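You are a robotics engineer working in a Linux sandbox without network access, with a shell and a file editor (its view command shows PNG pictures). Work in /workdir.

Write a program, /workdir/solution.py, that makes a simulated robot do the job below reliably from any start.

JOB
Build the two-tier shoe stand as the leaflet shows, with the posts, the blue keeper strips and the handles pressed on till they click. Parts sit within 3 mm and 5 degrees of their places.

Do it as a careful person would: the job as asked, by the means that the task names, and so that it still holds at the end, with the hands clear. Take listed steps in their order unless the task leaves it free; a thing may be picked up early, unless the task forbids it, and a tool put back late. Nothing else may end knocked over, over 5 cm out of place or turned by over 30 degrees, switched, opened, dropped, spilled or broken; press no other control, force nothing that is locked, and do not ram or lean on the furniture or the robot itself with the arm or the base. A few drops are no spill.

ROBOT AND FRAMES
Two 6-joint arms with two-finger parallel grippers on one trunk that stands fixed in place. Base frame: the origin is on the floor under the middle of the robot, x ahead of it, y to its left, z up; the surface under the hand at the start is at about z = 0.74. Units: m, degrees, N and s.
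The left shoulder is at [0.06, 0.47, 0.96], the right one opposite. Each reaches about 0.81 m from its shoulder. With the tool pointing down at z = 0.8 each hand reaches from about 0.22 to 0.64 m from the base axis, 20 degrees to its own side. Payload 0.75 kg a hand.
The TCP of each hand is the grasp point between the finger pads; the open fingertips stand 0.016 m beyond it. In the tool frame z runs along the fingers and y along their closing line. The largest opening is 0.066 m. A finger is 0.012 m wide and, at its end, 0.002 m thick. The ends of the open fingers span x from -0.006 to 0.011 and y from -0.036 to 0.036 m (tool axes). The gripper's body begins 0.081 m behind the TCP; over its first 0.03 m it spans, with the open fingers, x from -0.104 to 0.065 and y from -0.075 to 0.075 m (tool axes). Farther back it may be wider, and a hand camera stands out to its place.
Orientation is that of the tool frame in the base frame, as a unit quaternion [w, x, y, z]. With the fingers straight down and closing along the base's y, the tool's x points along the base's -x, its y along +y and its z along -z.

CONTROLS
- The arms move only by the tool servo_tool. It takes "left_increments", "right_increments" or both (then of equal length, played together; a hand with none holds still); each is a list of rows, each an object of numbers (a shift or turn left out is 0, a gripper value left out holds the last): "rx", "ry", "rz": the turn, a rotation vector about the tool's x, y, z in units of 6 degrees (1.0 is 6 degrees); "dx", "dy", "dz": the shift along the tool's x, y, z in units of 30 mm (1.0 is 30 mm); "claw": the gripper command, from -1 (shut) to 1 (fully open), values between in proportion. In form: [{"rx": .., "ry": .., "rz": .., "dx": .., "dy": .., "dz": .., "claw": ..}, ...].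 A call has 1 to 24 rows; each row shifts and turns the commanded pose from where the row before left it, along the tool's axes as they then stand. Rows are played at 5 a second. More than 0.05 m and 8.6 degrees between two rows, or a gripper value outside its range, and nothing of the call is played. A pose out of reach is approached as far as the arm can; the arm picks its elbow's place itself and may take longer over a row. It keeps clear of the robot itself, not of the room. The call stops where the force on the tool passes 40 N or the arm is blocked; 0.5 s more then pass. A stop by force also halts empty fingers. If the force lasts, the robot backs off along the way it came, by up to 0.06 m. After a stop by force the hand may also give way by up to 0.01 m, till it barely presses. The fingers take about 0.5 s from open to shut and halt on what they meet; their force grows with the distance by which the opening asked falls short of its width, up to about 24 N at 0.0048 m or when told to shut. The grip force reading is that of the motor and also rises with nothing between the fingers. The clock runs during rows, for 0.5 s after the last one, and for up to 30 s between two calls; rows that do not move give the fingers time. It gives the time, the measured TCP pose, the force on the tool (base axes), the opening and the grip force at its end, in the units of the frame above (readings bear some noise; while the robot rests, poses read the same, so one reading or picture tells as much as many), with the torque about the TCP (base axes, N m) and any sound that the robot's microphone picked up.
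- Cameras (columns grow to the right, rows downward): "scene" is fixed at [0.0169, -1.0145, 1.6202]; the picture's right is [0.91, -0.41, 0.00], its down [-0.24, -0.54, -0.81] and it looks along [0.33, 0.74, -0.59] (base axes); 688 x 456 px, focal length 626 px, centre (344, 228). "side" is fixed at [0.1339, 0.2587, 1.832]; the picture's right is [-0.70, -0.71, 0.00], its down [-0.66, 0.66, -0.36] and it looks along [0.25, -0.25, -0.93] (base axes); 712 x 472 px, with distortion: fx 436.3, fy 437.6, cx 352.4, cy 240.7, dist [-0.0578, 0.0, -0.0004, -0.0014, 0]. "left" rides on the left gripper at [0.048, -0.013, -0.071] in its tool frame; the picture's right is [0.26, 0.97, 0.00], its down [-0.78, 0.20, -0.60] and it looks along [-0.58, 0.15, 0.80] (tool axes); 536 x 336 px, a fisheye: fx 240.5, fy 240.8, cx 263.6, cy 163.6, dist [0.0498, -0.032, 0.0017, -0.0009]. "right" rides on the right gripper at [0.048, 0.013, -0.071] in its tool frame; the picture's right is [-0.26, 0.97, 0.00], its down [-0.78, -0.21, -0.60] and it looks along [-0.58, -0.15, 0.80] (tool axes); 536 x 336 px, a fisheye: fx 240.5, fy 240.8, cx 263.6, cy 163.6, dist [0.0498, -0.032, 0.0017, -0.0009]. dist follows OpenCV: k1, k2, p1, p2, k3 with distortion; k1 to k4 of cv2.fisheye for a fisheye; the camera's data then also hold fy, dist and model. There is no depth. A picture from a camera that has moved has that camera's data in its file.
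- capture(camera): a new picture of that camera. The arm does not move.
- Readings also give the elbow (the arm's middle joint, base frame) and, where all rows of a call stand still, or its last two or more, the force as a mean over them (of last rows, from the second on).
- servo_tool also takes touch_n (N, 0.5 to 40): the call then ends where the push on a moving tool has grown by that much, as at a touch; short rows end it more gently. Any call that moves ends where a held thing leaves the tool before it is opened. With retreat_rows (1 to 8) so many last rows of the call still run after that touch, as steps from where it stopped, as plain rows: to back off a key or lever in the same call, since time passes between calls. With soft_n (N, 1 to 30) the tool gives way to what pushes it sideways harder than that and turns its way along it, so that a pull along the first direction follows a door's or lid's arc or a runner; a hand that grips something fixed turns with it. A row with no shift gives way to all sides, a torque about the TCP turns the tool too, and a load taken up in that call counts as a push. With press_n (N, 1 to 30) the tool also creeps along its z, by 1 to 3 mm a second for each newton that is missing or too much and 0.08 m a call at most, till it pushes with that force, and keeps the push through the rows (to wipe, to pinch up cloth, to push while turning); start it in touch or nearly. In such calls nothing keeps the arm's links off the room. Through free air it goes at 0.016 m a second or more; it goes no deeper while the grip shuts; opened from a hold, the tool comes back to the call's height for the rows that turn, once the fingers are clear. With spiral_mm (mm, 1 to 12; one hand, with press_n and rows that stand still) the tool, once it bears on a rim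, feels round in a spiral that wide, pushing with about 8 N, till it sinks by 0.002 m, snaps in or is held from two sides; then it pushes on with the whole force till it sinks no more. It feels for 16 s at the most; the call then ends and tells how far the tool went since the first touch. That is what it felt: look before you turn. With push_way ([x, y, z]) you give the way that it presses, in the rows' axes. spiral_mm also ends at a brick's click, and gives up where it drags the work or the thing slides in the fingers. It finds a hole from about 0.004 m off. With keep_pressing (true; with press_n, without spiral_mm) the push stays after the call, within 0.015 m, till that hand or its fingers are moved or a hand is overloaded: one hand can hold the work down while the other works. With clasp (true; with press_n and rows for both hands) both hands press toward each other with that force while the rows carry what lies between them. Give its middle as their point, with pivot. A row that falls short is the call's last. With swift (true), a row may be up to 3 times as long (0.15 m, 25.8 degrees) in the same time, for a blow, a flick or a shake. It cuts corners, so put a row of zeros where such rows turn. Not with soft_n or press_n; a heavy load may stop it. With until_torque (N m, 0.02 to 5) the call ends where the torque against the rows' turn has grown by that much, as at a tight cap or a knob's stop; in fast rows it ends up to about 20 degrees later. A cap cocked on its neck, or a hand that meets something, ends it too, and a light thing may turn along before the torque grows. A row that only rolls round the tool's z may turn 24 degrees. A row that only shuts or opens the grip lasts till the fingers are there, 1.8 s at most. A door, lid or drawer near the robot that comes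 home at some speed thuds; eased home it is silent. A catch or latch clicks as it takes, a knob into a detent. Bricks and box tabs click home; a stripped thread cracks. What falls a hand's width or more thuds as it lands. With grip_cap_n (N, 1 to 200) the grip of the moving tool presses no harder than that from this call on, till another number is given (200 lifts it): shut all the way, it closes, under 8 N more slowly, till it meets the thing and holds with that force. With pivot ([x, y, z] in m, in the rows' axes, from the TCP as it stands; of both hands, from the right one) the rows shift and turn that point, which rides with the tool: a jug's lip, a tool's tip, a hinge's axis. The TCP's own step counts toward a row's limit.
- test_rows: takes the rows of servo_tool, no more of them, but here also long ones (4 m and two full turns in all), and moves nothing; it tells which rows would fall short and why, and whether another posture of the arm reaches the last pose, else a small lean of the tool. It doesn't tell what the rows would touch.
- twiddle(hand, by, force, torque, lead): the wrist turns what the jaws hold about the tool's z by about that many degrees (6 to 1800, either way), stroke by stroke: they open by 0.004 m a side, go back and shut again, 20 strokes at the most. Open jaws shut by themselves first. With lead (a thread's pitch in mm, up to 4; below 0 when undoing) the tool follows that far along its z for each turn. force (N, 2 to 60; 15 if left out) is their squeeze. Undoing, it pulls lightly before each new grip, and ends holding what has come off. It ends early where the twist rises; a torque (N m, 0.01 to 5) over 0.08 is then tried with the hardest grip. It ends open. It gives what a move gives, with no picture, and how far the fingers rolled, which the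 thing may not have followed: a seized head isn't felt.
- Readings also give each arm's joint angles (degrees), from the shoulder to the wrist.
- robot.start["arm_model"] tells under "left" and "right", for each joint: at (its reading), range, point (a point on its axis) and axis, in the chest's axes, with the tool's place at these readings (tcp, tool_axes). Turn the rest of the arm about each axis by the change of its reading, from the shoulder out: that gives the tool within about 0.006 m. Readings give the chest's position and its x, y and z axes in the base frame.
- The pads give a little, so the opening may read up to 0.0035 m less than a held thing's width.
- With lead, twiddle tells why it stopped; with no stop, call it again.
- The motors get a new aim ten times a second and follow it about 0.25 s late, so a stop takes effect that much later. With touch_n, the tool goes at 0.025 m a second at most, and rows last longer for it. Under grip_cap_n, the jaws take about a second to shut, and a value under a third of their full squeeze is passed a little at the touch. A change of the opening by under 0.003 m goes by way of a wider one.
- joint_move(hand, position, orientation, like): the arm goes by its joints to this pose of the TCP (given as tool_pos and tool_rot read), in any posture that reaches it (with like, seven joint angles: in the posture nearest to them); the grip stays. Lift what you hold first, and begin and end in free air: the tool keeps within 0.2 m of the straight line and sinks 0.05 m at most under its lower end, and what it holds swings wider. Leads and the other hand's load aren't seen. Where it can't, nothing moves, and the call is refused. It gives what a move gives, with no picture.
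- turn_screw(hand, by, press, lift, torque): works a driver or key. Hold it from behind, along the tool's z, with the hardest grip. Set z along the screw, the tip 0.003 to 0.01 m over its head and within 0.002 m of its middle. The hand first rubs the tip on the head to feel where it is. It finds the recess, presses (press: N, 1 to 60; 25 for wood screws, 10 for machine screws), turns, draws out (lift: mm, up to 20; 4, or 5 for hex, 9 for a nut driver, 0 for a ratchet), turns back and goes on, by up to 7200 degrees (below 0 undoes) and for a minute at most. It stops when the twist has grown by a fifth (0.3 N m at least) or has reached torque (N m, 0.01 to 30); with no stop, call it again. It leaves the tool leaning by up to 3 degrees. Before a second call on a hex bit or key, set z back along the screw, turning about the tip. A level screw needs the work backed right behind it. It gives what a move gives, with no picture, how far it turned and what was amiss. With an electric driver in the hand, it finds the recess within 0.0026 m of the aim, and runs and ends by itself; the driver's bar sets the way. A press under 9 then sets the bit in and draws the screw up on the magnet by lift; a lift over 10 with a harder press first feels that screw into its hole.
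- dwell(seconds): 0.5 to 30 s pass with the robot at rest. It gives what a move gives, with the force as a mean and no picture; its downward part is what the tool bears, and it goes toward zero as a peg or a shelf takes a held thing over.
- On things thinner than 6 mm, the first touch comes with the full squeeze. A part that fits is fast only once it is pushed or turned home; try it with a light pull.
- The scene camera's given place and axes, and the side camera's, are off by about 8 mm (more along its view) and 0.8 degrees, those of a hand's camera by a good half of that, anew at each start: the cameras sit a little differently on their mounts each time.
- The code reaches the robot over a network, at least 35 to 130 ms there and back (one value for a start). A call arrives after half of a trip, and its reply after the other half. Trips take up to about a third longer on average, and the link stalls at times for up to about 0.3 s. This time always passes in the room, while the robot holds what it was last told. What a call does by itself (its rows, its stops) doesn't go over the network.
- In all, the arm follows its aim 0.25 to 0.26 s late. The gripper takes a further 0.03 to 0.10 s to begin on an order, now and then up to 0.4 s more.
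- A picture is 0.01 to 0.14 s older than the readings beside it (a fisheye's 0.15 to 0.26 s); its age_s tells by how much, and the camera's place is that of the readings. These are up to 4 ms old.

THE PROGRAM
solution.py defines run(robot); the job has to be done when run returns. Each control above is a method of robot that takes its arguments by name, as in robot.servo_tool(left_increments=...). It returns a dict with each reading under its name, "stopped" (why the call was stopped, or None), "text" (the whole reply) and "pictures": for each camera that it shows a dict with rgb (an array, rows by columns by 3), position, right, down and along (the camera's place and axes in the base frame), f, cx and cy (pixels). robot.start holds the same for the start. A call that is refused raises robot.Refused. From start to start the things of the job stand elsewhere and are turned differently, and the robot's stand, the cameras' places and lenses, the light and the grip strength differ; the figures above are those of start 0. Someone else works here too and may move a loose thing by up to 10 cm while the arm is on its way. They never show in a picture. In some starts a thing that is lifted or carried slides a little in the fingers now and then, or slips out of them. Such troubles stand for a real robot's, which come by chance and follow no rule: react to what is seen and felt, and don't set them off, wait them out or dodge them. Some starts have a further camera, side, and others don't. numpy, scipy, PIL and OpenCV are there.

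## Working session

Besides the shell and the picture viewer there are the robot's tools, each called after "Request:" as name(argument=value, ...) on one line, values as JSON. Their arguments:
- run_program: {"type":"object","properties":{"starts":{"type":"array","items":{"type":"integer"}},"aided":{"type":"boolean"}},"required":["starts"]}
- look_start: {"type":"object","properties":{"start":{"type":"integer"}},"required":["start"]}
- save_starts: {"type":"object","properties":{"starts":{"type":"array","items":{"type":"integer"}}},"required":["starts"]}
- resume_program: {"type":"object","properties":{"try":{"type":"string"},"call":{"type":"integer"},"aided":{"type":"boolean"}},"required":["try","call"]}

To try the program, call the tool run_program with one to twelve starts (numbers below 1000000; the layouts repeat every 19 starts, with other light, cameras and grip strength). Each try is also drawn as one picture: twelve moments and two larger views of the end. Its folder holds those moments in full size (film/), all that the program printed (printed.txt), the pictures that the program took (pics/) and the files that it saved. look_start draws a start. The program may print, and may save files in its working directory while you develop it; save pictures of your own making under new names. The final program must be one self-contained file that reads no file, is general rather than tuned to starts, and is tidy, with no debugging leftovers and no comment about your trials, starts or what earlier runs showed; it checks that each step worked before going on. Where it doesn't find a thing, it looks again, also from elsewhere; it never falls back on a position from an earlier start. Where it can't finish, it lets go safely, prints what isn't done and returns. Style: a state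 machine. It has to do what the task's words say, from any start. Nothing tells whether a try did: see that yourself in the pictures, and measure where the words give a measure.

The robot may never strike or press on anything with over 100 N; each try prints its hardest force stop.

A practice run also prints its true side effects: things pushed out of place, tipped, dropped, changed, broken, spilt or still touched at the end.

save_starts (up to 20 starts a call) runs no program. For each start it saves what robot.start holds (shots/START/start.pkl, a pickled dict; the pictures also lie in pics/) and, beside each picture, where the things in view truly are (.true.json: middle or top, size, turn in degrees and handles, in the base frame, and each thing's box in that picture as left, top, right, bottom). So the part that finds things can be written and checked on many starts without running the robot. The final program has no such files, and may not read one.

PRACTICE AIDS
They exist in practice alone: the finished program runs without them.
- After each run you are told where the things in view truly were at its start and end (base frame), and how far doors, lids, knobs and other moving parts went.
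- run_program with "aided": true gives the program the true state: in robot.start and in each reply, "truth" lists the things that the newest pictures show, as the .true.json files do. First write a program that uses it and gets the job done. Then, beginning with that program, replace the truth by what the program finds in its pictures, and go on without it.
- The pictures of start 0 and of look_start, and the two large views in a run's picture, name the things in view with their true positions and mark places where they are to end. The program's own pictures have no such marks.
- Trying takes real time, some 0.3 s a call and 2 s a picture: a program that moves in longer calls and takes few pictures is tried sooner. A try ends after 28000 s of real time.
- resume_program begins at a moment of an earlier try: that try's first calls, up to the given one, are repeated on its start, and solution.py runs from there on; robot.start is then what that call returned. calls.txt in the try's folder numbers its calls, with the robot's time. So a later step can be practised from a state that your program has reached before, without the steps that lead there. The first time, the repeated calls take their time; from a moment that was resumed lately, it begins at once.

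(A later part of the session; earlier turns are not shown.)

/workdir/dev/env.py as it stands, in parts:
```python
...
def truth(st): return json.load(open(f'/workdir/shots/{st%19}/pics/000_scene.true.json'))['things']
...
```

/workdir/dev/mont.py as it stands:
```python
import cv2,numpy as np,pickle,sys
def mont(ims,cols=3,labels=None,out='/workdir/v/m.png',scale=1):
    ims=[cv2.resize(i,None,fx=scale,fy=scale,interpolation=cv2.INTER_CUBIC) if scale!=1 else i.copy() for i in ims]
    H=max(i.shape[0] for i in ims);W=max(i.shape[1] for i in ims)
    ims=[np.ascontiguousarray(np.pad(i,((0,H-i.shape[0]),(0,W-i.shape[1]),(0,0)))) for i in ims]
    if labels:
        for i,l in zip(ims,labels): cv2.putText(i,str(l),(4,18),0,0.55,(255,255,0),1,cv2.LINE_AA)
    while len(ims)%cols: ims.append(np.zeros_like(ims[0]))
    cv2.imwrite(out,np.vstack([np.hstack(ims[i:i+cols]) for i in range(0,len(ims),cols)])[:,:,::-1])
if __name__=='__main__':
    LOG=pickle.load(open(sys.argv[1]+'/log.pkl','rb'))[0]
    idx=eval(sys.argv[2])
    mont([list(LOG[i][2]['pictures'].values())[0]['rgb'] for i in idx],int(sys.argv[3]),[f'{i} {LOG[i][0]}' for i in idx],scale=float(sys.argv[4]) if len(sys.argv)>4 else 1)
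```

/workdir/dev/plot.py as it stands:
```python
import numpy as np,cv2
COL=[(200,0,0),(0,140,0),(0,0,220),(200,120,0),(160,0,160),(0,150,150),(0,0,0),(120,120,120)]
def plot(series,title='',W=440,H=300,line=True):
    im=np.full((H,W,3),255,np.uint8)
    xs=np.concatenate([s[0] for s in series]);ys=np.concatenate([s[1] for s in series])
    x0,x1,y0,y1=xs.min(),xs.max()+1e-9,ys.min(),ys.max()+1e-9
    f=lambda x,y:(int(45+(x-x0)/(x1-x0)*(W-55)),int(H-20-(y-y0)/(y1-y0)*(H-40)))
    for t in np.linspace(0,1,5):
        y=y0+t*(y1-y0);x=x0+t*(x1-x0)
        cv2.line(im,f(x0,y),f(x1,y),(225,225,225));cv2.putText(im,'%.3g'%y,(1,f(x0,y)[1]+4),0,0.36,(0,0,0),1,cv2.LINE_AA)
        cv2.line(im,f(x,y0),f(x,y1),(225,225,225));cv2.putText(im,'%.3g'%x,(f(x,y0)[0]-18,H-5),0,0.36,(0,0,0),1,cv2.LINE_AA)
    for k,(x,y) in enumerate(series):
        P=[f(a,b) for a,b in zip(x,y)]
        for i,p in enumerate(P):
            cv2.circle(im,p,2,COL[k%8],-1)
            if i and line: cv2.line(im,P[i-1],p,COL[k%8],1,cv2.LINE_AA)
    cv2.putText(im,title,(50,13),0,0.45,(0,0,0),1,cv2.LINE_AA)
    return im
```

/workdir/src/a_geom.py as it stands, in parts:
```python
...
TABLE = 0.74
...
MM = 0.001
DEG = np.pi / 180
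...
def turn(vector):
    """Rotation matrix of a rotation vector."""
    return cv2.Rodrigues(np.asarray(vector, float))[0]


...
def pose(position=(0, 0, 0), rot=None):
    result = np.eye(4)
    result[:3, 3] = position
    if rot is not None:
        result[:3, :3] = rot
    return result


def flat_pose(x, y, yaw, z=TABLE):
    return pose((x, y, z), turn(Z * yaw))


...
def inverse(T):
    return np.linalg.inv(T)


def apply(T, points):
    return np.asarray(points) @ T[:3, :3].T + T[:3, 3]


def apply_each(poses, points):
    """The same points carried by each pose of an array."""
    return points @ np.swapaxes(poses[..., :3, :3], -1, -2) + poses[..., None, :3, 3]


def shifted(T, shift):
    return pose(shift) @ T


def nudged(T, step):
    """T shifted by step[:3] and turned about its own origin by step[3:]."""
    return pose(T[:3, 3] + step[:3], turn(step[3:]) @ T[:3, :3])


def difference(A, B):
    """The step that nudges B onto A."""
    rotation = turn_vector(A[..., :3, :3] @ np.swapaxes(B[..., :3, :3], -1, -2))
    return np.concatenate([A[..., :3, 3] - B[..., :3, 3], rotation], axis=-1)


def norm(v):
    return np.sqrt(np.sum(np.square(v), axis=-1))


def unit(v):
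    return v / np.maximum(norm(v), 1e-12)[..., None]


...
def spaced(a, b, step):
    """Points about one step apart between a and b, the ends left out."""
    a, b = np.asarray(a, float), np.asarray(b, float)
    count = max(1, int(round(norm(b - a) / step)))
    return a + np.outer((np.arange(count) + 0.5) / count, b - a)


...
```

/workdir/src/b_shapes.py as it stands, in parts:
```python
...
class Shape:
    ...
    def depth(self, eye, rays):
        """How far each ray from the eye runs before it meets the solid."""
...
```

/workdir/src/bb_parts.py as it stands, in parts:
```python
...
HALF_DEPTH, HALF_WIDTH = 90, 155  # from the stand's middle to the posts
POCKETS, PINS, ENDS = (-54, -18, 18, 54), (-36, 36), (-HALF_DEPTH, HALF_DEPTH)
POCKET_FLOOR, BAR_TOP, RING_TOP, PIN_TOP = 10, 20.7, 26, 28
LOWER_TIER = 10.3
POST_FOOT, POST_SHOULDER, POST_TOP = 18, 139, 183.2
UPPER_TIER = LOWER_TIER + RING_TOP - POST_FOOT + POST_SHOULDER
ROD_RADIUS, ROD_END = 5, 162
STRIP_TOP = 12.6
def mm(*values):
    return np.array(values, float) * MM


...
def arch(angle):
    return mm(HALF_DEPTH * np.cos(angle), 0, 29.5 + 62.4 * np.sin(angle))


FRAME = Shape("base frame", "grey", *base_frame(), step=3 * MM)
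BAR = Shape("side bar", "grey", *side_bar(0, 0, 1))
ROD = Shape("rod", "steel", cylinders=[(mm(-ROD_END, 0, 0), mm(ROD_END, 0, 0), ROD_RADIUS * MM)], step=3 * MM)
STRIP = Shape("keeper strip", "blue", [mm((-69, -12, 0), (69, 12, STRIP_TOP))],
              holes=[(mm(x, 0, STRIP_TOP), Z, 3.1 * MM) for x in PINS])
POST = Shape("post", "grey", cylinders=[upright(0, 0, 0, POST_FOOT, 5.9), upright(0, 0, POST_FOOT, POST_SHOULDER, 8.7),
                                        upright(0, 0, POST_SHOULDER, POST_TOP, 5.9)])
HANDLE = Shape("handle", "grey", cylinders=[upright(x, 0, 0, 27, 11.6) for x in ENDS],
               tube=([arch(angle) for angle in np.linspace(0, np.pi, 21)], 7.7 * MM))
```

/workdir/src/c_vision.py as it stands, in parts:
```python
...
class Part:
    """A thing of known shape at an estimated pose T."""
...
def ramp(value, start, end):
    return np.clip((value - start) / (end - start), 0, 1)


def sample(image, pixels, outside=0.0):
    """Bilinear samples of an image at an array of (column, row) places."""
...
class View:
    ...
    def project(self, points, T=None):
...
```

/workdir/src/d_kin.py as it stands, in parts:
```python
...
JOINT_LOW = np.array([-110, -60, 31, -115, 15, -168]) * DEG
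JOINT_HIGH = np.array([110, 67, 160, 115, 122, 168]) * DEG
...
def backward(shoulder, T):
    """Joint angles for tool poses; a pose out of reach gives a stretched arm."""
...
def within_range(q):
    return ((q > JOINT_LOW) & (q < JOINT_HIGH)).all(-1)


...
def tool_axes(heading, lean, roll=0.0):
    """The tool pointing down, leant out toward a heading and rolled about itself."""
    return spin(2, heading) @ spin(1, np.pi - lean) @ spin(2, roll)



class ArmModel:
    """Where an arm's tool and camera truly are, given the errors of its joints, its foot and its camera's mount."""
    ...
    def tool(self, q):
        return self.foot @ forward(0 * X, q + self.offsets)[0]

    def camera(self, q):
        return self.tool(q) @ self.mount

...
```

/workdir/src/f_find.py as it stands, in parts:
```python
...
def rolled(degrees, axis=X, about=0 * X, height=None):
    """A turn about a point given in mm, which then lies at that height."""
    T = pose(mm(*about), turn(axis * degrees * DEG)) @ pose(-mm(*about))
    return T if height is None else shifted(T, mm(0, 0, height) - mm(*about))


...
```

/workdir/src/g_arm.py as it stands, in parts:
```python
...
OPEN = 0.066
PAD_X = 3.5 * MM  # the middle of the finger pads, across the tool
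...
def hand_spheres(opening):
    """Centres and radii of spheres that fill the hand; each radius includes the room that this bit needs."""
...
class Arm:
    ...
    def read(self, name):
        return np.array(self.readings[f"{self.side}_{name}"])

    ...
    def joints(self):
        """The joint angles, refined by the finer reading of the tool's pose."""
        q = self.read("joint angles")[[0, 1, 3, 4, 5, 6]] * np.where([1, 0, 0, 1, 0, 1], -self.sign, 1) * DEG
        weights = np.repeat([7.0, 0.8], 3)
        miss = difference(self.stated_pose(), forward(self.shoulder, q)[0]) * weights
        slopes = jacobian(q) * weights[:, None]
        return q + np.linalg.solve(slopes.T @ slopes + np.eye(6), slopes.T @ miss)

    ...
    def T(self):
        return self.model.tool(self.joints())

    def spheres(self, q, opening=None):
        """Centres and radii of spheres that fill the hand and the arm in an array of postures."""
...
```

View /workdir/v/m.png

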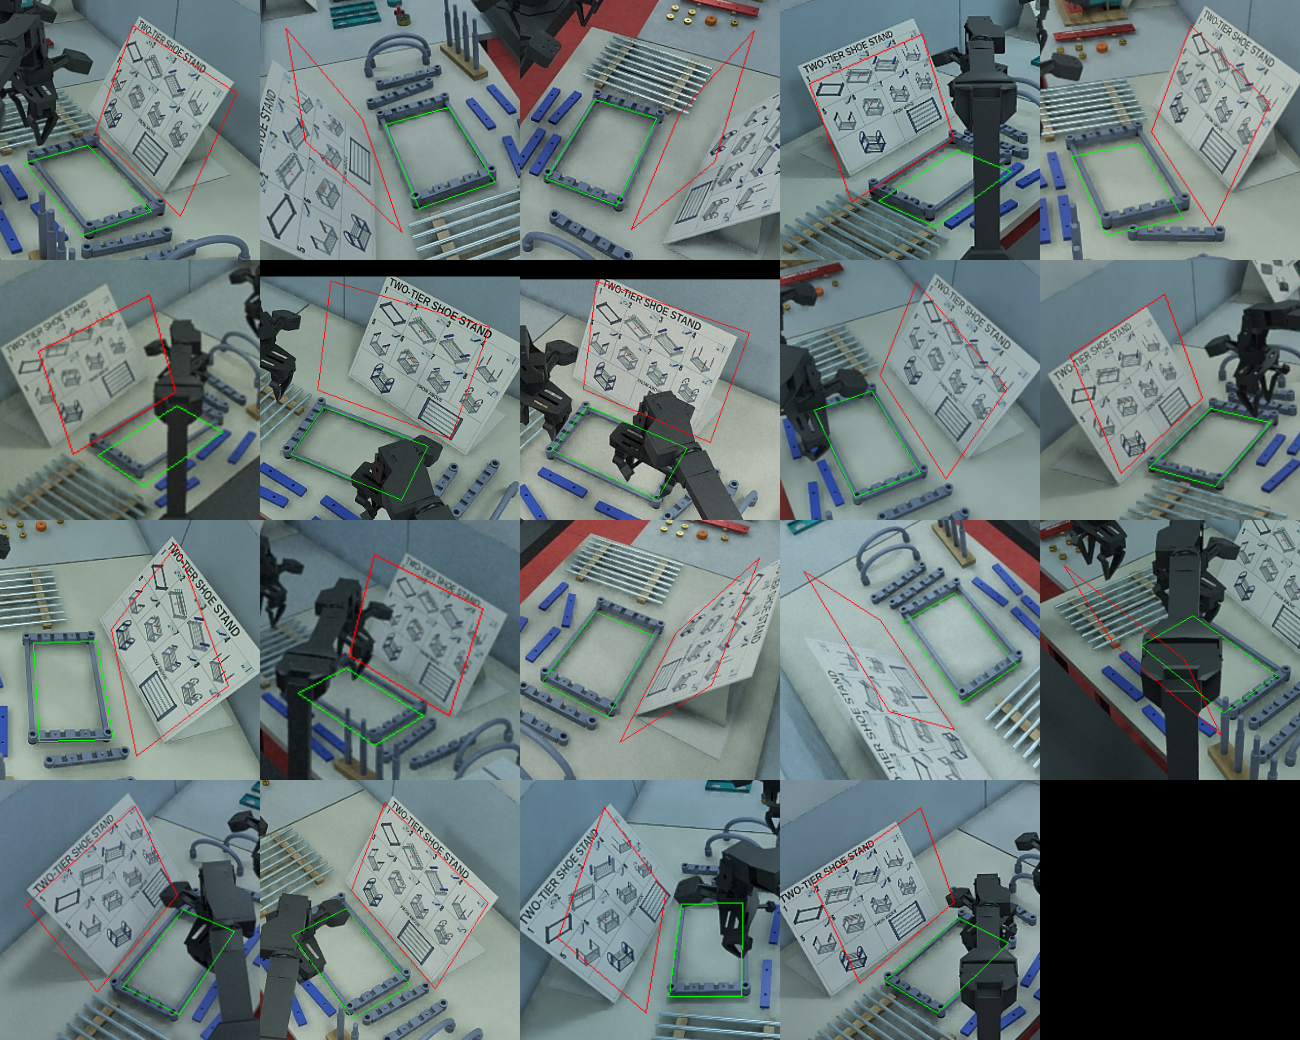

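```bash
cd /workdir; cat > src/h_kit.py <<'E'
# ------------------------------------------------- grasps and the leaflet

NEVER = np.inf


def fan(site, closing, approach, depth, width, leans, cost=0.0):
    """Grasps of one site that lean about the closing line, with the camera on either side."""
    grasps = []
    for lean, sign in itertools.product(leans, (1, -1)):
        along = turn(closing * lean * DEG) @ approach
        axes = np.array([np.cross(sign * closing, along), sign * closing, along]).T
        grasps.append((pose(site - axes @ (PAD_X, 0, depth * MM), axes), width * MM, cost + (lean / 60) ** 2))
    return grasps


class Handling:
    """How a kind of part is gripped, which turns leave it the same, and how it goes into its place."""

    def __init__(self, fans, twins, pegs, travel):
        grasps, self.twins = [], np.array(twins)
        for grasp in itertools.chain(*fans):
            if all(abs(self.twins @ grasp[0] - other[0]).max((1, 2)).min() > 1e-6 for other in grasps):
                grasps.append(grasp)
        self.grasps, self.widths, self.fitting_costs = map(np.array, zip(*grasps))
        self.all_grasps = self.twins[:, None] @ self.grasps
        self.opening = self.widths.max() + 14 * MM
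        self.pegs, self.travel = mm(*pegs), travel * MM

    def twin_near(self, T, wanted):
        twins = T @ self.twins
        return twins[np.argmin(norm(difference(twins, wanted)))]


def leans(most):
    return range(-most, most + 1, 15)


HALF_TURNS = [pose(), rolled(180, Z)]
HANDLING = {
    ROD: Handling([fan(0 * X, Y, -Z, 8, 10, leans(60)), fan(mm(50, 0, 0), Y, -Z, 8, 10, (-30, 0, 30), 5)],
                  [half @ rolled(spun) for half in HALF_TURNS for spun in range(0, 360, 15)],
                  [(-HALF_WIDTH, 0, 0), (HALF_WIDTH, 0, 0)], BAR_TOP - POCKET_FLOOR),
    STRIP: Handling([fan(mm(x, 0, 8), Y, -Z, 11, 24, leans(60), x / 12) for x in (0, 45)]
                    + [fan(mm(45, 4, 6.3), Z, -Y, 8, STRIP_TOP, (-30, 0, 30), NEVER)],
                    HALF_TURNS, [(x, 0, 0) for x in PINS], PIN_TOP - BAR_TOP),
    POST: Handling([fan(mm(0, 0, z), Y, unit(X - Z), 5, width, leans(30), cost)
                    for z, width, cost in ((85, 17.4, 0.5), (120, 17.4, 0), (170, 11.8, 2))],
                   [rolled(spun, Z) for spun in range(0, 360, 20)], [(0, 0, 0)], POST_FOOT),
    BAR: Handling([fan(mm(x, 0, 13), Y, -Z, 8, 24, leans(60), (x / 25) ** 2) for x in (-70, -36, 0, 36, 70)]
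                  + [fan(mm(x, y, z), closing, approach, 9, width, (-30, 0, 30), NEVER) for x in (-68, 0, 68)
                     for y, z, closing, approach, width in ((0, 7, Y, Z, 24), (4, 11, Z, -Y, 20), (-4, 11, Z, Y, 20))],
                  [pose()], [(x, 0, 0) for x in ENDS], POST_TOP - POST_SHOULDER),
    HANDLE: Handling([fan(arch(angle * DEG), Y, -Z, 6, 15.4, leans(60), cost) for angle, cost in ((90, 0), (60, 6), (35, 9))]
                     + [fan(arch(angle * DEG), unit(arch(angle * DEG) * (1, 1, 1.2)), turn(X * aside * DEG) @ -Z,
                            10, 15.4, (-30, 0, 30), NEVER) for angle in (90, 45) for aside in (90, -90)],
                     HALF_TURNS, [(x, 0, 0) for x in ENDS], POST_TOP - POST_SHOULDER - RING_TOP),
}


class Slot:
    """A part's place on the frame, the slots that bear its pegs, and the part once it sits there."""

    def __init__(self, name, shape, x=0, y=0, z=0, yaw=0, bases=()):
        self.name, self.shape, self.bases = name, shape, bases
        self.place = pose(mm(x, y, z), turn(Z * yaw * DEG))
        self.part = None

    def seat(self, frame):
        """Where the part is to sit, going by where its bases really are."""
        pegs = HANDLING[self.shape].pegs
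        drawn = apply(frame.T @ self.place, pegs)
        real = np.array([apply(base.part.T @ inverse(base.place) @ self.place, peg) for base, peg in zip(self.bases, pegs)])
        swing = np.cross(unit(drawn[-1] - drawn[0]), unit(real[-1] - real[0]))
        return nudged(frame.T @ self.place, np.r_[(real - drawn).mean(0), swing])


def leaflet_slots():
    """The frame's own slot and all the others, in the leaflet's order."""
    sides = {"right": -HALF_WIDTH, "left": HALF_WIDTH}
    ends = {"far": HALF_DEPTH, "near": -HALF_DEPTH}

    def tier(name, z, bars):
        rods = [Slot(f"{name} rod {k + 1}", ROD, x, 0, z + POCKET_FLOOR + ROD_RADIUS, 90, bars)
                for k, x in enumerate(POCKETS[::-1])]
        return rods + [Slot(f"{name} {side} keeper strip", STRIP, 0, y, z + BAR_TOP, 0, (bar, bar))
                       for (side, y), bar in zip(sides.items(), bars)]

    base = Slot("base frame", FRAME)
    posts = {(end, side): Slot(f"{end} {side} post", POST, x, y, UPPER_TIER - POST_SHOULDER, 0, (base,))
             for end, x in ends.items() for side, y in reversed(sides.items())}
    pairs = {side: (posts["near", side], posts["far", side]) for side in sides}
    bars = [Slot("right side bar", BAR, 0, -HALF_WIDTH, UPPER_TIER, 180, pairs["right"][::-1]),
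            Slot("left side bar", BAR, 0, HALF_WIDTH, UPPER_TIER, 0, pairs["left"])]
    handles = [Slot(f"{side} handle", HANDLE, 0, y, UPPER_TIER + RING_TOP, 0, pairs[side])
               for side, y in reversed(sides.items())]
    return [base, *tier("lower", LOWER_TIER, (base, base)), *posts.values(), *bars[::-1],
            *tier("upper", UPPER_TIER, bars), *handles]


E
cat > src/i_plan.py <<'E'
# ------------------------------------------------------------------ planning

STAND_OFF = 55 * MM  # from this far back an empty hand comes to a grasp
LIFT = 45 * MM
HOVER = 25 * MM
MARGIN = 20 * MM
HANDOVER_COST = 6


def backed(T, distance=STAND_OFF):
    return T @ pose(-distance * Z)


def gaps(first, second):
    """The least gap between two sets of spheres, each given as centres and radii."""
    (a, a_radii), (b, b_radii) = first, second
    squares = (a * a).sum(-1)[..., None] + (b * b).sum(-1)[..., None, :] - 2 * a @ np.swapaxes(b, -1, -2)
    return (np.sqrt(abs(squares)) - a_radii[:, None] - b_radii).min((-1, -2))


class Room:
    """The table, the parts on it, and the leaflet that leans back behind the frame's first place."""

    def __init__(self, parts, site):
        self.tree = cKDTree(np.vstack([-Z] + [apply(part.T, part.shape.skin) for part in parts]))
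        self.site = site

    def distance(self, points):
        x, y, z = np.moveaxis(apply(inverse(self.site), points), -1, 0)
        leaflet = np.max([x - 0.135 - 0.3 * z, 0.15 * (abs(y) - 0.2), z - 0.32], axis=0)
        parts = self.tree.query(points, eps=0.02, distance_upper_bound=0.09)[0]
        return np.min([parts, leaflet, points[..., 2] - TABLE], axis=0)

    def clearance(self, spheres):
        return (self.distance(spheres[0]) - spheres[1]).min(-1)


def strain(q):
    """A cost that grows as a posture nears the joints' limits."""
    spare = np.minimum(q - JOINT_LOW, JOINT_HIGH - q)
    return np.where(within_range(q), np.sum(ramp(spare, 20 * DEG, 0) ** 2, axis=-1) + 0.3 * q[..., 3] ** 2, NEVER)


def grasp_costs(arm, room, poses, opening, lift):
    """For each tool pose, the cost of coming to it with open fingers and of going straight up from it."""
    stages = [poses, backed(poses, STAND_OFF / 3), backed(poses), shifted(poses, lift * Z)]
    postures = arm.model.joints(np.array(stages))
    costs = strain(postures).mean(0)
    for q, width in zip(postures, (opening, opening, OPEN)):
        usable = costs < NEVER
        clearance = room.clearance(arm.spheres(q[usable], width))
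        costs[usable] += np.where(clearance > 0, 2 * ramp(clearance, 5 * MM, 0), NEVER)
    return costs


class Stage:
    """A hand at a tool pose with one of a part's grasps."""

    def __init__(self, arm, T, grasp):
        self.arm, self.T, self.grasp = arm, T, grasp


class Meeting:
    """The best poses in which two hands can hold a part together, for each pair of its grasps."""

    def __init__(self, arms, room, shape):
        handling, self.arms = HANDLING[shape], arms
        yaws = (0,) if shape is POST else range(0, 360, 30)
        rolls = (0,) if shape in (POST, ROD) else range(0, 360, 45)
        middle = pose(-shape.hull.mean(0))
        places = [pose((room.site[0, 3] - back, 0, z)) @ rolled(yaw, Z) @ rolled(roll) @ middle
                  for back, z in ((0.14, 0.90), (0.18, 0.96), (0.14, 1.04)) for yaw in yaws for roll in rolls]
        self.poses = np.array(places)[:, None, None] @ handling.all_grasps
        self.costs = []
        for arm in arms:
            postures = arm.model.joints(np.array([self.poses, backed(self.poses)]))
            costs = strain(postures).mean(0) + 3 * (self.poses[..., 2, 3] - 0.9)
            costs[room.distance(apply_each(np.array(places), shape.hull)).min(1) < MARGIN] = NEVER
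            usable = costs < NEVER
            costs[usable] += np.where(room.clearance(arm.spheres(postures[:, usable], OPEN)).min(0) > MARGIN, 0, NEVER)
            self.costs.append(np.float32(costs))
        hand = np.float32(hand_spheres(handling.opening))
        centres, radii = np.float32(apply_each(handling.all_grasps, hand[:, :3])), hand[:, 3]
        gap = np.array([gaps((own, radii), (centres, radii)) for own in centres[0]])
        self.crowding = np.float32(np.where(gap > 15 * MM, 2 * ramp(gap, 45 * MM, 15 * MM), NEVER))
        between = (inverse(handling.twins)[:, None] @ handling.twins)[:, :, None]
        self.relative = abs(between - handling.twins).max((3, 4)).argmin(2)
        self.table = np.array([self._choices(k).min((0, 1, 2)) for k in range(len(handling.grasps))])

    def _choices(self, first_grasp):
        """Costs by place, the first hand's twin, the second hand's twin and its grasp."""
        first, second = self.costs
        return first[:, :, first_grasp, None, None] + second[:, None] + self.crowding[first_grasp][self.relative]

    def costs_from(self, giver):
        return self.table if giver is self.arms[0] else self.table.T

    def stages(self, giver, given, taken):
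        order = 1 if giver is self.arms[0] else -1
        grasps = (given, taken)[::order]
        choices = self._choices(grasps[0])[..., grasps[1]]
        place, *twins = np.unravel_index(choices.argmin(), choices.shape)
        return [Stage(arm, self.poses[place, twin, k], k) for arm, twin, k in zip(self.arms, twins, grasps)][::order]


def cheapest_stages(arm, room, handling, part_poses, lift):
    """For each grasp: its least cost at any of the part's poses, and the stage that has it."""
    poses = (np.array(part_poses)[:, None, None] @ handling.all_grasps).reshape(-1, len(handling.grasps), 4, 4)
    costs = grasp_costs(arm, room, poses, handling.opening, lift)
    return [(costs[best, k], [Stage(arm, poses[best, k], k)]) for k, best in enumerate(costs.argmin(0))]


def plan_transfer(arms, room, shape, beginnings, seat):
    """The cheapest stages that bring a part to its seat, with up to three handovers; None if there are none."""
    handling, meeting, ways, best = HANDLING[shape], None, beginnings, (NEVER, None)
    endings = {arm: cheapest_stages(arm, room, handling, [seat], handling.travel + HOVER) for arm in arms}
    for handovers in range(4):
        for arm in arms:
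            for (cost, stages), (last_cost, last), fitting in zip(ways[arm], endings[arm], handling.fitting_costs):
                best = min(best, (cost + last_cost + fitting, stages + last), key=lambda way: way[0])
        if best[0] <= min(cost for arm in arms for cost, _ in ways[arm]) + HANDOVER_COST:
            break
        meeting, earlier, ways = meeting or Meeting(arms, room, shape), ways, {}
        for giver, taker in (arms, arms[::-1]):
            costs = np.array([[cost] for cost, _ in earlier[giver]]) + meeting.costs_from(giver) + HANDOVER_COST
            ways[taker] = [(costs[given, taken], earlier[giver][given][1] + [(giver, given, taken)])
                           for taken, given in enumerate(costs.argmin(0))]
    trace("plan cost", round(best[0], 2))
    if best[1] is None:
        return None
    first, *handovers, last = best[1]
    return [first] + [stage for handover in handovers for stage in meeting.stages(*handover)] + [last]


def posture_library(arm):
    """Many easy postures with the hand over the table."""
    low, high = (0.2, -0.15, 0.8, -1.2, -0.3, -np.pi), (0.7, 0.6, 1.25, 1.2, 1.3, np.pi)
    x, y, z, aside, lean, roll = np.random.default_rng(0).uniform(low, high, (60000, 6)).T
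    poses = np.tile(pose(), (len(x), 1, 1))
    poses[:, :3, 3] = np.c_[x, y * arm.sign, z]
    poses[:, :3, :3] = tool_axes(np.arctan2(y * arm.sign - arm.shoulder[1], x - arm.shoulder[0]) + aside, lean, roll)
    postures = backward(arm.shoulder, poses)
    return postures[strain(postures) < 0.9]


JOINT_LEVERS = np.array([0.45, 0.45, 0.35, 0.15, 0.2, 0.1])


def plan_route(arm, goal, clearance):
    """Postures between which the arm can go straight in its joints to the goal; None if there is no way."""
    ends = np.array([arm.joints(), goal])
    tools, end_clearance = arm.model.tool(ends), clearance(ends)

    def free(postures):
        apart = norm((postures[:, None] - ends) * JOINT_LEVERS)
        return clearance(postures) > np.minimum((end_clearance - 2 * MM + 0.15 * apart).min(1), MARGIN)

    def open_between(a, b):
        postures = spaced(a * JOINT_LEVERS, b * JOINT_LEVERS, 10 * MM) / JOINT_LEVERS
        return free(postures[len(postures) % 5 // 2::5]).all() and free(postures).all()

    exits = arm.model.joints(np.concatenate([shifted(backed(tools, back), Z * up)
                                             for back in (0, 0.05, 0.1) for up in (0.02, 0.05, 0.1, 0.15, 0.2, 0.26)]))
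    blends = np.random.default_rng(0).choice(len(exits), (2, 80))
    nodes = np.vstack([exits, exits[blends].mean(0), np.c_[exits[blends[0], :5], exits[blends[1], 5]], arm.library[:150]])
    nodes = np.vstack([ends, nodes[within_range(nodes) & free(nodes)]])
    length = norm((nodes[:, None] - nodes) * JOINT_LEVERS) + 0.05
    cost, routes = np.full(length.shape, NEVER), {0: []}
    cost[0, 1:] = length[0, 1:]
    for _ in range(2500):
        a, b = np.unravel_index(np.argmin(cost + length[1]), cost.shape)
        if cost[a, b] == NEVER or 1 in routes:
            break
        if open_between(nodes[a], nodes[b]):
            routes[b] = routes[a] + [nodes[b]]
            cost[b] = cost[a, b] + length[b]
            cost[:, list(routes)] = NEVER
        cost[a, b] = NEVER
    trace("route", _, len(routes.get(1, ())))
    return routes.get(1)


def plan_viewpoint(arm, worker, points, parts, clearance):
    """A posture from which the arm's camera sees the points well, across the working hand's line of sight."""
    postures = np.vstack([[arm.joints()], arm.library])
    cameras = arm.model.camera(postures)
    eyes = cameras[:, None, :3, 3]
    rays, ranges = unit(points - eyes), norm(points - eyes)
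    own_rays = unit(points - worker.model.camera(worker.joints())[:3, 3])
    worth = (0.1 + norm(np.cross(rays, own_rays)) ** 2) * ramp(-rays[..., 2], 0.1, 0.45) / np.maximum(ranges, 0.14) ** 2
    worth *= sample(arm.clear_sight, arm.lens.project(apply_each(inverse(cameras), points), pose()))
    worth[0] *= 1.5
    best = np.argsort(-worth.sum(1))[:600]
    centres, radii = worker.spheres(worker.joints())
    along = np.clip(np.einsum("npk,nsk->nps", rays[best], centres - eyes[best]), 0, ranges[best, :, None] - 15 * MM)
    passes = norm(eyes[best, None] + along[..., None] * rays[best, :, None] - centres) - radii
    worth = worth[best] * (passes.min(2) > 0) * (clearance(postures[best]) > 1.5 * MARGIN)[:, None]
    for k, point in enumerate(points):
        for part in parts:
            hits = part.shape.depth(apply(inverse(part.T), point), -rays[best, k] @ part.T[:3, :3])
            worth[hits < NEVER, k] *= 0.3
    return postures[best[worth.sum(1).argmax()]] if worth.any() else None


E
cat > /tmp/tp.py <<'E'
exec(open('/workdir/dev/env.py').read())
for s,h in HANDLING.items(): print(s.name,h.all_grasps.shape)
class FA(Arm):
    def __init__(s,side):
        s.side=side;s.sign=1 if side=='left' else -1;s.shoulder=np.array([.06,.47*s.sign,.96]);s.model=ArmModel(s.shoulder,pose());s.opening=OPEN
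arms=[FA('left'),FA('right')]
def trace(*a): global LAST;LAST=a
for st in map(int,sys.argv[1:]):
    ms,ps=pickle.load(open(f'/workdir/dev/world{st}.pkl','rb'))
    SH={s.name:s for s in RESTS};parts=[Part(SH[n],T) for n,T in ps];frame=[p for p in parts if p.shape is FRAME][0]
    slots=leaflet_slots();slots[0].part=frame;print(st,frame.T[:3,3])
    for slot in slots[1:]:
        t0=time.time();room=Room(parts,frame.T);h=HANDLING[slot.shape]
        loose=[p for p in parts if p.shape is slot.shape and all(s.part is not p for s in slots)]
        beg={a:cheapest_stages(a,room,h,[p.T for p in loose],LIFT) for a in arms}
        seat=slot.seat(frame);pl=plan_transfer(arms,room,slot.shape,beg,seat)
        def d(s):
            G=h.grasps[s.grasp];c=apply(G,(PAD_X,0,.007))/MM
            return f"{s.arm.side[0]}({c[0]:.0f},{c[2]:.0f} l{np.degrees(np.arccos(-s.T[2,2])):.0f}{'v' if s.T[2,0]<0 else '^'})"
        print(f'{slot.name:26s}',LAST[1],' '.join(map(d,pl)) if pl else None,'%.1fs'%(time.time()-t0), np.round(pl[-1].arm.model.joints(pl[-1].T)/DEG) if pl else '')
        p=min(loose,key=lambda p:norm(p.T[:3,3]-(pl[0].T@inverse(h.grasps[pl[0].grasp]))[:3,3])) if pl else loose[0]
        p.T=seat;slot.part=p
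E
export OMP_NUM_THREADS=1 OPENBLAS_NUM_THREADS=1; python3 /tmp/tp.py 22 28
```

```text
rod (48, 15, 4, 4)
keeper strip (2, 33, 4, 4)
post (18, 30, 4, 4)
side bar (1, 144, 4, 4)
handle (2, 63, 4, 4)
22 [0.545 0.011 0.74 ]
lower rod 1                inf None 0.5s 
lower rod 2                inf None 0.4s 
lower rod 3                inf None 0.3s 
lower rod 4                inf None 0.2s 
lower right keeper strip   inf None 0.1s 
lower left keeper strip    inf None 0.1s 
far left post              inf None 0.9s 
far right post             inf None 0.3s 
near left post             inf None 0.2s 
near right post            inf None 0.1s 
left side bar              inf None 0.0s 
right side bar             inf None 0.0s 
upper rod 1                inf None 0.2s 
upper rod 2                inf None 0.1s 
upper rod 3                inf None 0.1s 
upper rod 4                inf None 0.1s 
upper right keeper strip   inf None 0.0s 
upper left keeper strip    inf None 0.0s 
left handle                inf None 0.6s 
right handle               inf None 0.7s 
28 [0.601 0.157 0.74 ]
lower rod 1                inf None 0.3s 
lower rod 2                inf None 0.2s 
lower rod 3                inf None 0.2s 
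lower rod 4                inf None 0.1s 
lower right keeper strip   inf None 0.0s 
lower left keeper strip    inf None 0.0s 
far left post              inf None 0.2s 
far right post             inf None 0.1s 
near left post             inf None 0.2s 
near right post            inf None 0.1s 
left side bar              inf None 0.0s 
right side bar             inf None 0.0s 
upper rod 1                inf None 0.2s 
upper rod 2                inf None 0.1s 
upper rod 3                inf None 0.1s 
upper rod 4                inf None 0.1s 
upper right keeper strip   inf None 0.0s 
upper left keeper strip    inf None 0.0s 
left handle                inf None 0.5s 
right handle               inf None 0.7s 
```

```bash
cd /workdir; sed -i 's/np.max(\[x - 0.135 - 0.3 \* z,/np.max([0.135 + 0.3 * z - x,/' src/i_plan.py; export OMP_NUM_THREADS=1 OPENBLAS_NUM_THREADS=1; python3 /tmp/tp.py 22 28
```

```text
rod (48, 15, 4, 4)
keeper strip (2, 33, 4, 4)
post (18, 30, 4, 4)
side bar (1, 144, 4, 4)
handle (2, 63, 4, 4)
22 [0.545 0.011 0.74 ]
lower rod 1                0.85 l(-0,1 l15v) l(-0,1 l47v) 0.6s [-46.  65.  50.  43.  28.  18.]
lower rod 2                0.36 l(-0,1 l15^) l(-0,1 l33^) 0.6s [ -45.   61.   51.   16.   37. -142.]
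lower rod 3                0.21 l(-0,1 l15^) l(-0,1 l33^) 0.2s [ -48.   56.   63.   21.   32. -150.]
lower rod 4                0.14 l(-0,1 l15^) l(-0,1 l21^) 0.3s [ -47.   55.   59.    1.   44. -136.]
lower right keeper strip   0.94 r(-1,12 l15^) r(-1,12 l15^) 0.2s [  37.   50.   65.  -11.   53. -138.]
lower left keeper strip    0.76 l(0,12 l0^) l(0,12 l0^) 0.2s [-32.  56.  52.   0.  73. 147.]
far left post              8.6 r(1,169 l45v) r(1,169 l45v) l(2,84 l60v) l(2,84 l60v) 1.0s [ -42.   55.   62.   71.   54. -103.]
far right post             0.15 r(1,118 l30v) r(1,118 l30v) 0.3s [31. 51. 48. -7. 52. 13.]
near left post             1.0 r(2,119 l60^) r(2,119 l60^) 0.5s [  64.   60.   46.  -51.   25. -120.]
near right post            0.12 r(1,118 l30^) r(1,118 l30^) 0.7s [  44.   21.  102.  -23.   31. -140.]
left side bar              7.79 r(70,14 l30v) r(70,14 l30v) l(-1,14 l45^) l(-1,14 l45^) 4.0s [-42.  27.  92.  53.  38. 100.]
right side bar             9.73 r(71,14 l45v) r(71,14 l45v) 3.3s [ 50.  22.  99. -56.  40.  88.]
upper rod 1                0.2 l(-0,1 l15^) l(-0,1 l47^) 0.2s [ -45.   51.   49.   29.   40. -146.]
upper rod 2                0.19 l(-0,1 l15v) l(-0,1 l47v) 0.2s [-49.  45.  59.  35.  38.  26.]
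upper rod 3                0.17 l(-0,1 l21^) l(-0,1 l33^) 0.1s [ -48.   43.   56.   15.   49. -141.]
upper rod 4                0.93 l(0,1 l30^) l(0,1 l45^) 0.1s [-59.  45.  59.  45.  59.  12.]
upper right keeper strip   1.55 r(-2,11 l30^) r(-2,11 l30^) 0.1s [  41.   32.   73.  -23.   54. -130.]
upper left keeper strip    inf None 0.0s 
left handle                7.21 r(73,64 l15^) r(73,64 l15^) l(1,91 l45v) l(1,91 l45v) 2.7s [-42.  21.  80.  39.  50. -60.]
right handle               0.43 r(1,91 l30v) r(1,91 l30v) 0.1s [ 40.  31.  57. -20.  69.  43.]
28 [0.601 0.157 0.74 ]
lower rod 1                0.25 l(-0,1 l15^) l(-0,1 l33^) 0.4s [ -27.   58.   57.   -3.   32. -109.]
lower rod 2                0.13 l(0,1 l0v) l(0,1 l30^) 0.3s [ -34.   56.   61.   24.   40. -138.]
lower rod 3                0.08 l(0,1 l0^) l(0,1 l30^) 0.2s [ -36.   50.   74.   29.   35. -145.]
lower rod 4                0.01 l(0,1 l0^) l(0,1 l15^) 0.2s [ -35.   49.   69.   11.   49. -129.]
lower right keeper strip   6.2 l(48,11 l45^) l(48,11 l45^) 0.1s [-54.  63.  49.  49.  47. 100.]
lower left keeper strip    0.86 l(0,12 l0^) l(0,12 l0^) 0.1s [-16.  57.  49.   0.  74. -14.]
far left post              0.07 l(1,118 l30v) l(1,118 l30v) 0.5s [-13.  48.  53.  -6.  49.  12.]
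far right post             5.11 l(2,169 l75^) l(2,169 l75^) 0.3s [-42.  65.  35.  74.  20. 102.]
near left post             0.28 l(1,119 l45v) l(1,119 l45v) 0.4s [ -4.  44.  66. -39.  94. 125.]
near right post            0.11 r(1,118 l30v) r(1,118 l30v) 0.2s [48. 47. 55. -7. 48. 14.]
left side bar              7.45 r(71,14 l45v) r(71,14 l45v) l(-0,14 l30^) l(-0,14 l30^) 2.1s [-19.  27.  85.  13.  40. 155.]
right side bar             10.22 r(-70,14 l15v) r(-70,14 l15v) l(37,14 l60^) l(37,14 l60^) 2.2s [-55.  52.  55.  65.  50.  92.]
upper rod 1                0.09 l(-0,1 l15^) l(-0,1 l33^) 0.4s [ -27.   47.   50.   -2.   50. -110.]
upper rod 2                0.03 l(0,1 l0^) l(0,1 l30^) 0.4s [ -34.   44.   54.   18.   57. -128.]
upper rod 3                0.04 l(0,1 l0^) l(0,1 l30^) 0.4s [ -36.   37.   67.   21.   52. -133.]
upper rod 4                0.01 l(0,1 l0^) l(0,1 l15^) 0.3s [ -35.   39.   60.    9.   69. -125.]
upper right keeper strip   6.07 l(48,11 l45^) l(48,11 l45^) 0.1s [-54.  52.  43.  40.  60. 116.]
upper left keeper strip    3.03 l(-2,11 l30v) l(-2,11 l30v) 0.1s [-19.  26.  82.  12.  44. -24.]
left handle                6.99 r(73,64 l30^) r(73,64 l30^) l(1,91 l30v) l(1,91 l30v) 2.9s [-19.  23.  70.  10.  58. -20.]
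right handle               13.99 r(73,64 l15v) r(73,64 l15v) l(44,83 l60^) l(44,83 l60^) 3.3s [-56.  45.  49.  57.  57. 106.]
```

```bash
cd /workdir; cat > /tmp/tp2.py <<'E'
exec(open('/workdir/dev/env.py').read())
class FA(Arm):
    def __init__(s,side):
        s.side=side;s.sign=1 if side=='left' else -1;s.shoulder=np.array([.06,.47*s.sign,.96]);s.model=ArmModel(s.shoulder,pose());s.opening=OPEN
arms=[FA('left'),FA('right')]
for st in range(19):
    fr=[t for t in truth(st) if 'frame' in t['name']][0]
    frame=Part(FRAME,flat_pose(*fr['centre'][:2],(fr['yaw']+90)*DEG));parts=[frame]
    slots=leaflet_slots();slots[0].part=frame;out=[]
    for slot in slots[1:]:
        room=Room(parts,frame.T);h=HANDLING[slot.shape];seat=slot.seat(frame)
        c=[min(c+f for (c,_),f in zip(cheapest_stages(a,room,h,[seat],h.travel+HOVER),h.fitting_costs)) for a in arms]
        if not (slot.shape is ROD and slot.name[-1]!='1') and 'near' not in slot.name: out.append('/'.join('  -' if x==np.inf else '%3.0f'%x for x in c))
        slot.part=Part(slot.shape,seat);parts.append(slot.part)
    if st==0: print(' '*24+'  '.join(f'{n:>7s}' for n in 'rod1 Rstrip Lstrip FLpost FRpost Lbar Rbar urod1 uRstrip uLstrip Lhand Rhand'.split()))
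    print('%2d %.3f %6.3f %4.0f   '%(st,*fr['centre'][:2],fr['yaw']+90),'  '.join(out))
E
export OMP_NUM_THREADS=1 OPENBLAS_NUM_THREADS=1; python3 /tmp/tp2.py
```

```text
                           rod1   Rstrip   Lstrip   FLpost   FRpost     Lbar     Rbar    urod1  uRstrip  uLstrip    Lhand    Rhand
 0 0.525  0.042    3      0/  6    -/  0    0/  -    0/  -    -/  0    0/  -    -/  0    0/  0    -/  0    0/  -    0/  -    -/  0
 1 0.529  0.062    4      0/  6    -/  0    0/  -    0/  -    -/  0    0/  -    -/  0    0/  1    -/  0    0/  -    0/  -    -/  0
 2 0.486  0.051    0      0/  1    -/  0    0/  -    0/  -    -/  0    0/  -    -/  0    0/  0    -/  0    0/  -    0/  -    -/  0
 3 0.543  0.001    0      1/  1    -/  0    0/  -    0/  -    -/  0    0/  -    -/  0    0/  0    -/  0    0/  -    0/  -    -/  0
 4 0.509  0.176    4      0/  -    1/  1    0/  -    0/  -    0/  1    0/  -    1/  1    0/  -    1/  1    0/  -    0/  -    1/  1
 5 0.508  0.039   -3      0/  1    -/  0    0/  -    0/  -    -/  0    0/  -    -/  0    0/  0    -/  0    0/  -    0/  -    -/  0
 6 0.571  0.150    9      0/  -    -/  5    0/  -    0/  -    4/  -    0/  -    -/  3    0/  -    -/  4    0/  -    0/  -    -/  7
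 7 0.533  0.106    4      0/  -    -/  0    0/  -    0/  -    4/  0    0/  -   10/  0    0/  7    -/  0    0/  -    0/  -    -/  1
 8 0.488 -0.007    0      0/  0    -/  0    0/  -    0/  -    -/  0    0/  -    -/  0    0/  0    -/  0    0/  -    0/  -    -/  0
 9 0.595  0.163   -2      0/  -    5/  -    0/  -    0/  -    4/  -    0/  -    3/  4    0/  -    5/  5    0/  -    0/  -    7/ 10
10 0.630  0.104   -7      2/  -    -/  5    0/  -    0/  -    -/  2    1/  -    9/  3    0/  -    -/  5    0/  -    1/  -    -/  7
11 0.553  0.008    6      1/  6    -/  0    0/  -    0/  -    -/  0    0/  -    -/  0    0/  1    -/  0    0/  -    0/  -    -/  0
12 0.543  0.027    0      1/  6    -/  0    0/  -    0/  -    -/  0    0/  -    -/  0    0/  1    -/  0    0/  -    0/  -    -/  0
13 0.522 -0.067   -5      6/  0    -/  0    0/  -    0/  -    -/  0    0/  -    -/  0    1/  0    -/  0    0/  -    0/  -    -/  0
14 0.511 -0.021  182      -/  -    -/  -    -/  -    -/  0    0/  -    -/  0    0/  -    0/  0    0/  -    -/  0    -/  0    0/  -
15 0.553 -0.036    1      6/  1    -/  0    0/  -    0/  -    -/  0    0/  -    -/  0    1/  0    -/  0    0/  -    0/  -    -/  0
16 0.542 -0.023   -2      6/  1    -/  0    0/  -    0/  -    -/  0    0/  -    -/  0    0/  0    -/  0    0/  -    0/  -    -/  0
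17 0.525  0.045    9      0/  6    -/  0    0/  -    0/  -    -/  0    0/  -    -/  0    0/  1    -/  0    0/  -    0/  -    -/  0
18 0.534  0.047    2      0/  6    -/  0    0/  -    0/  -    -/  0    0/  -    -/  0    0/  1    -/  0    0/  -    0/  -    -/  0
```

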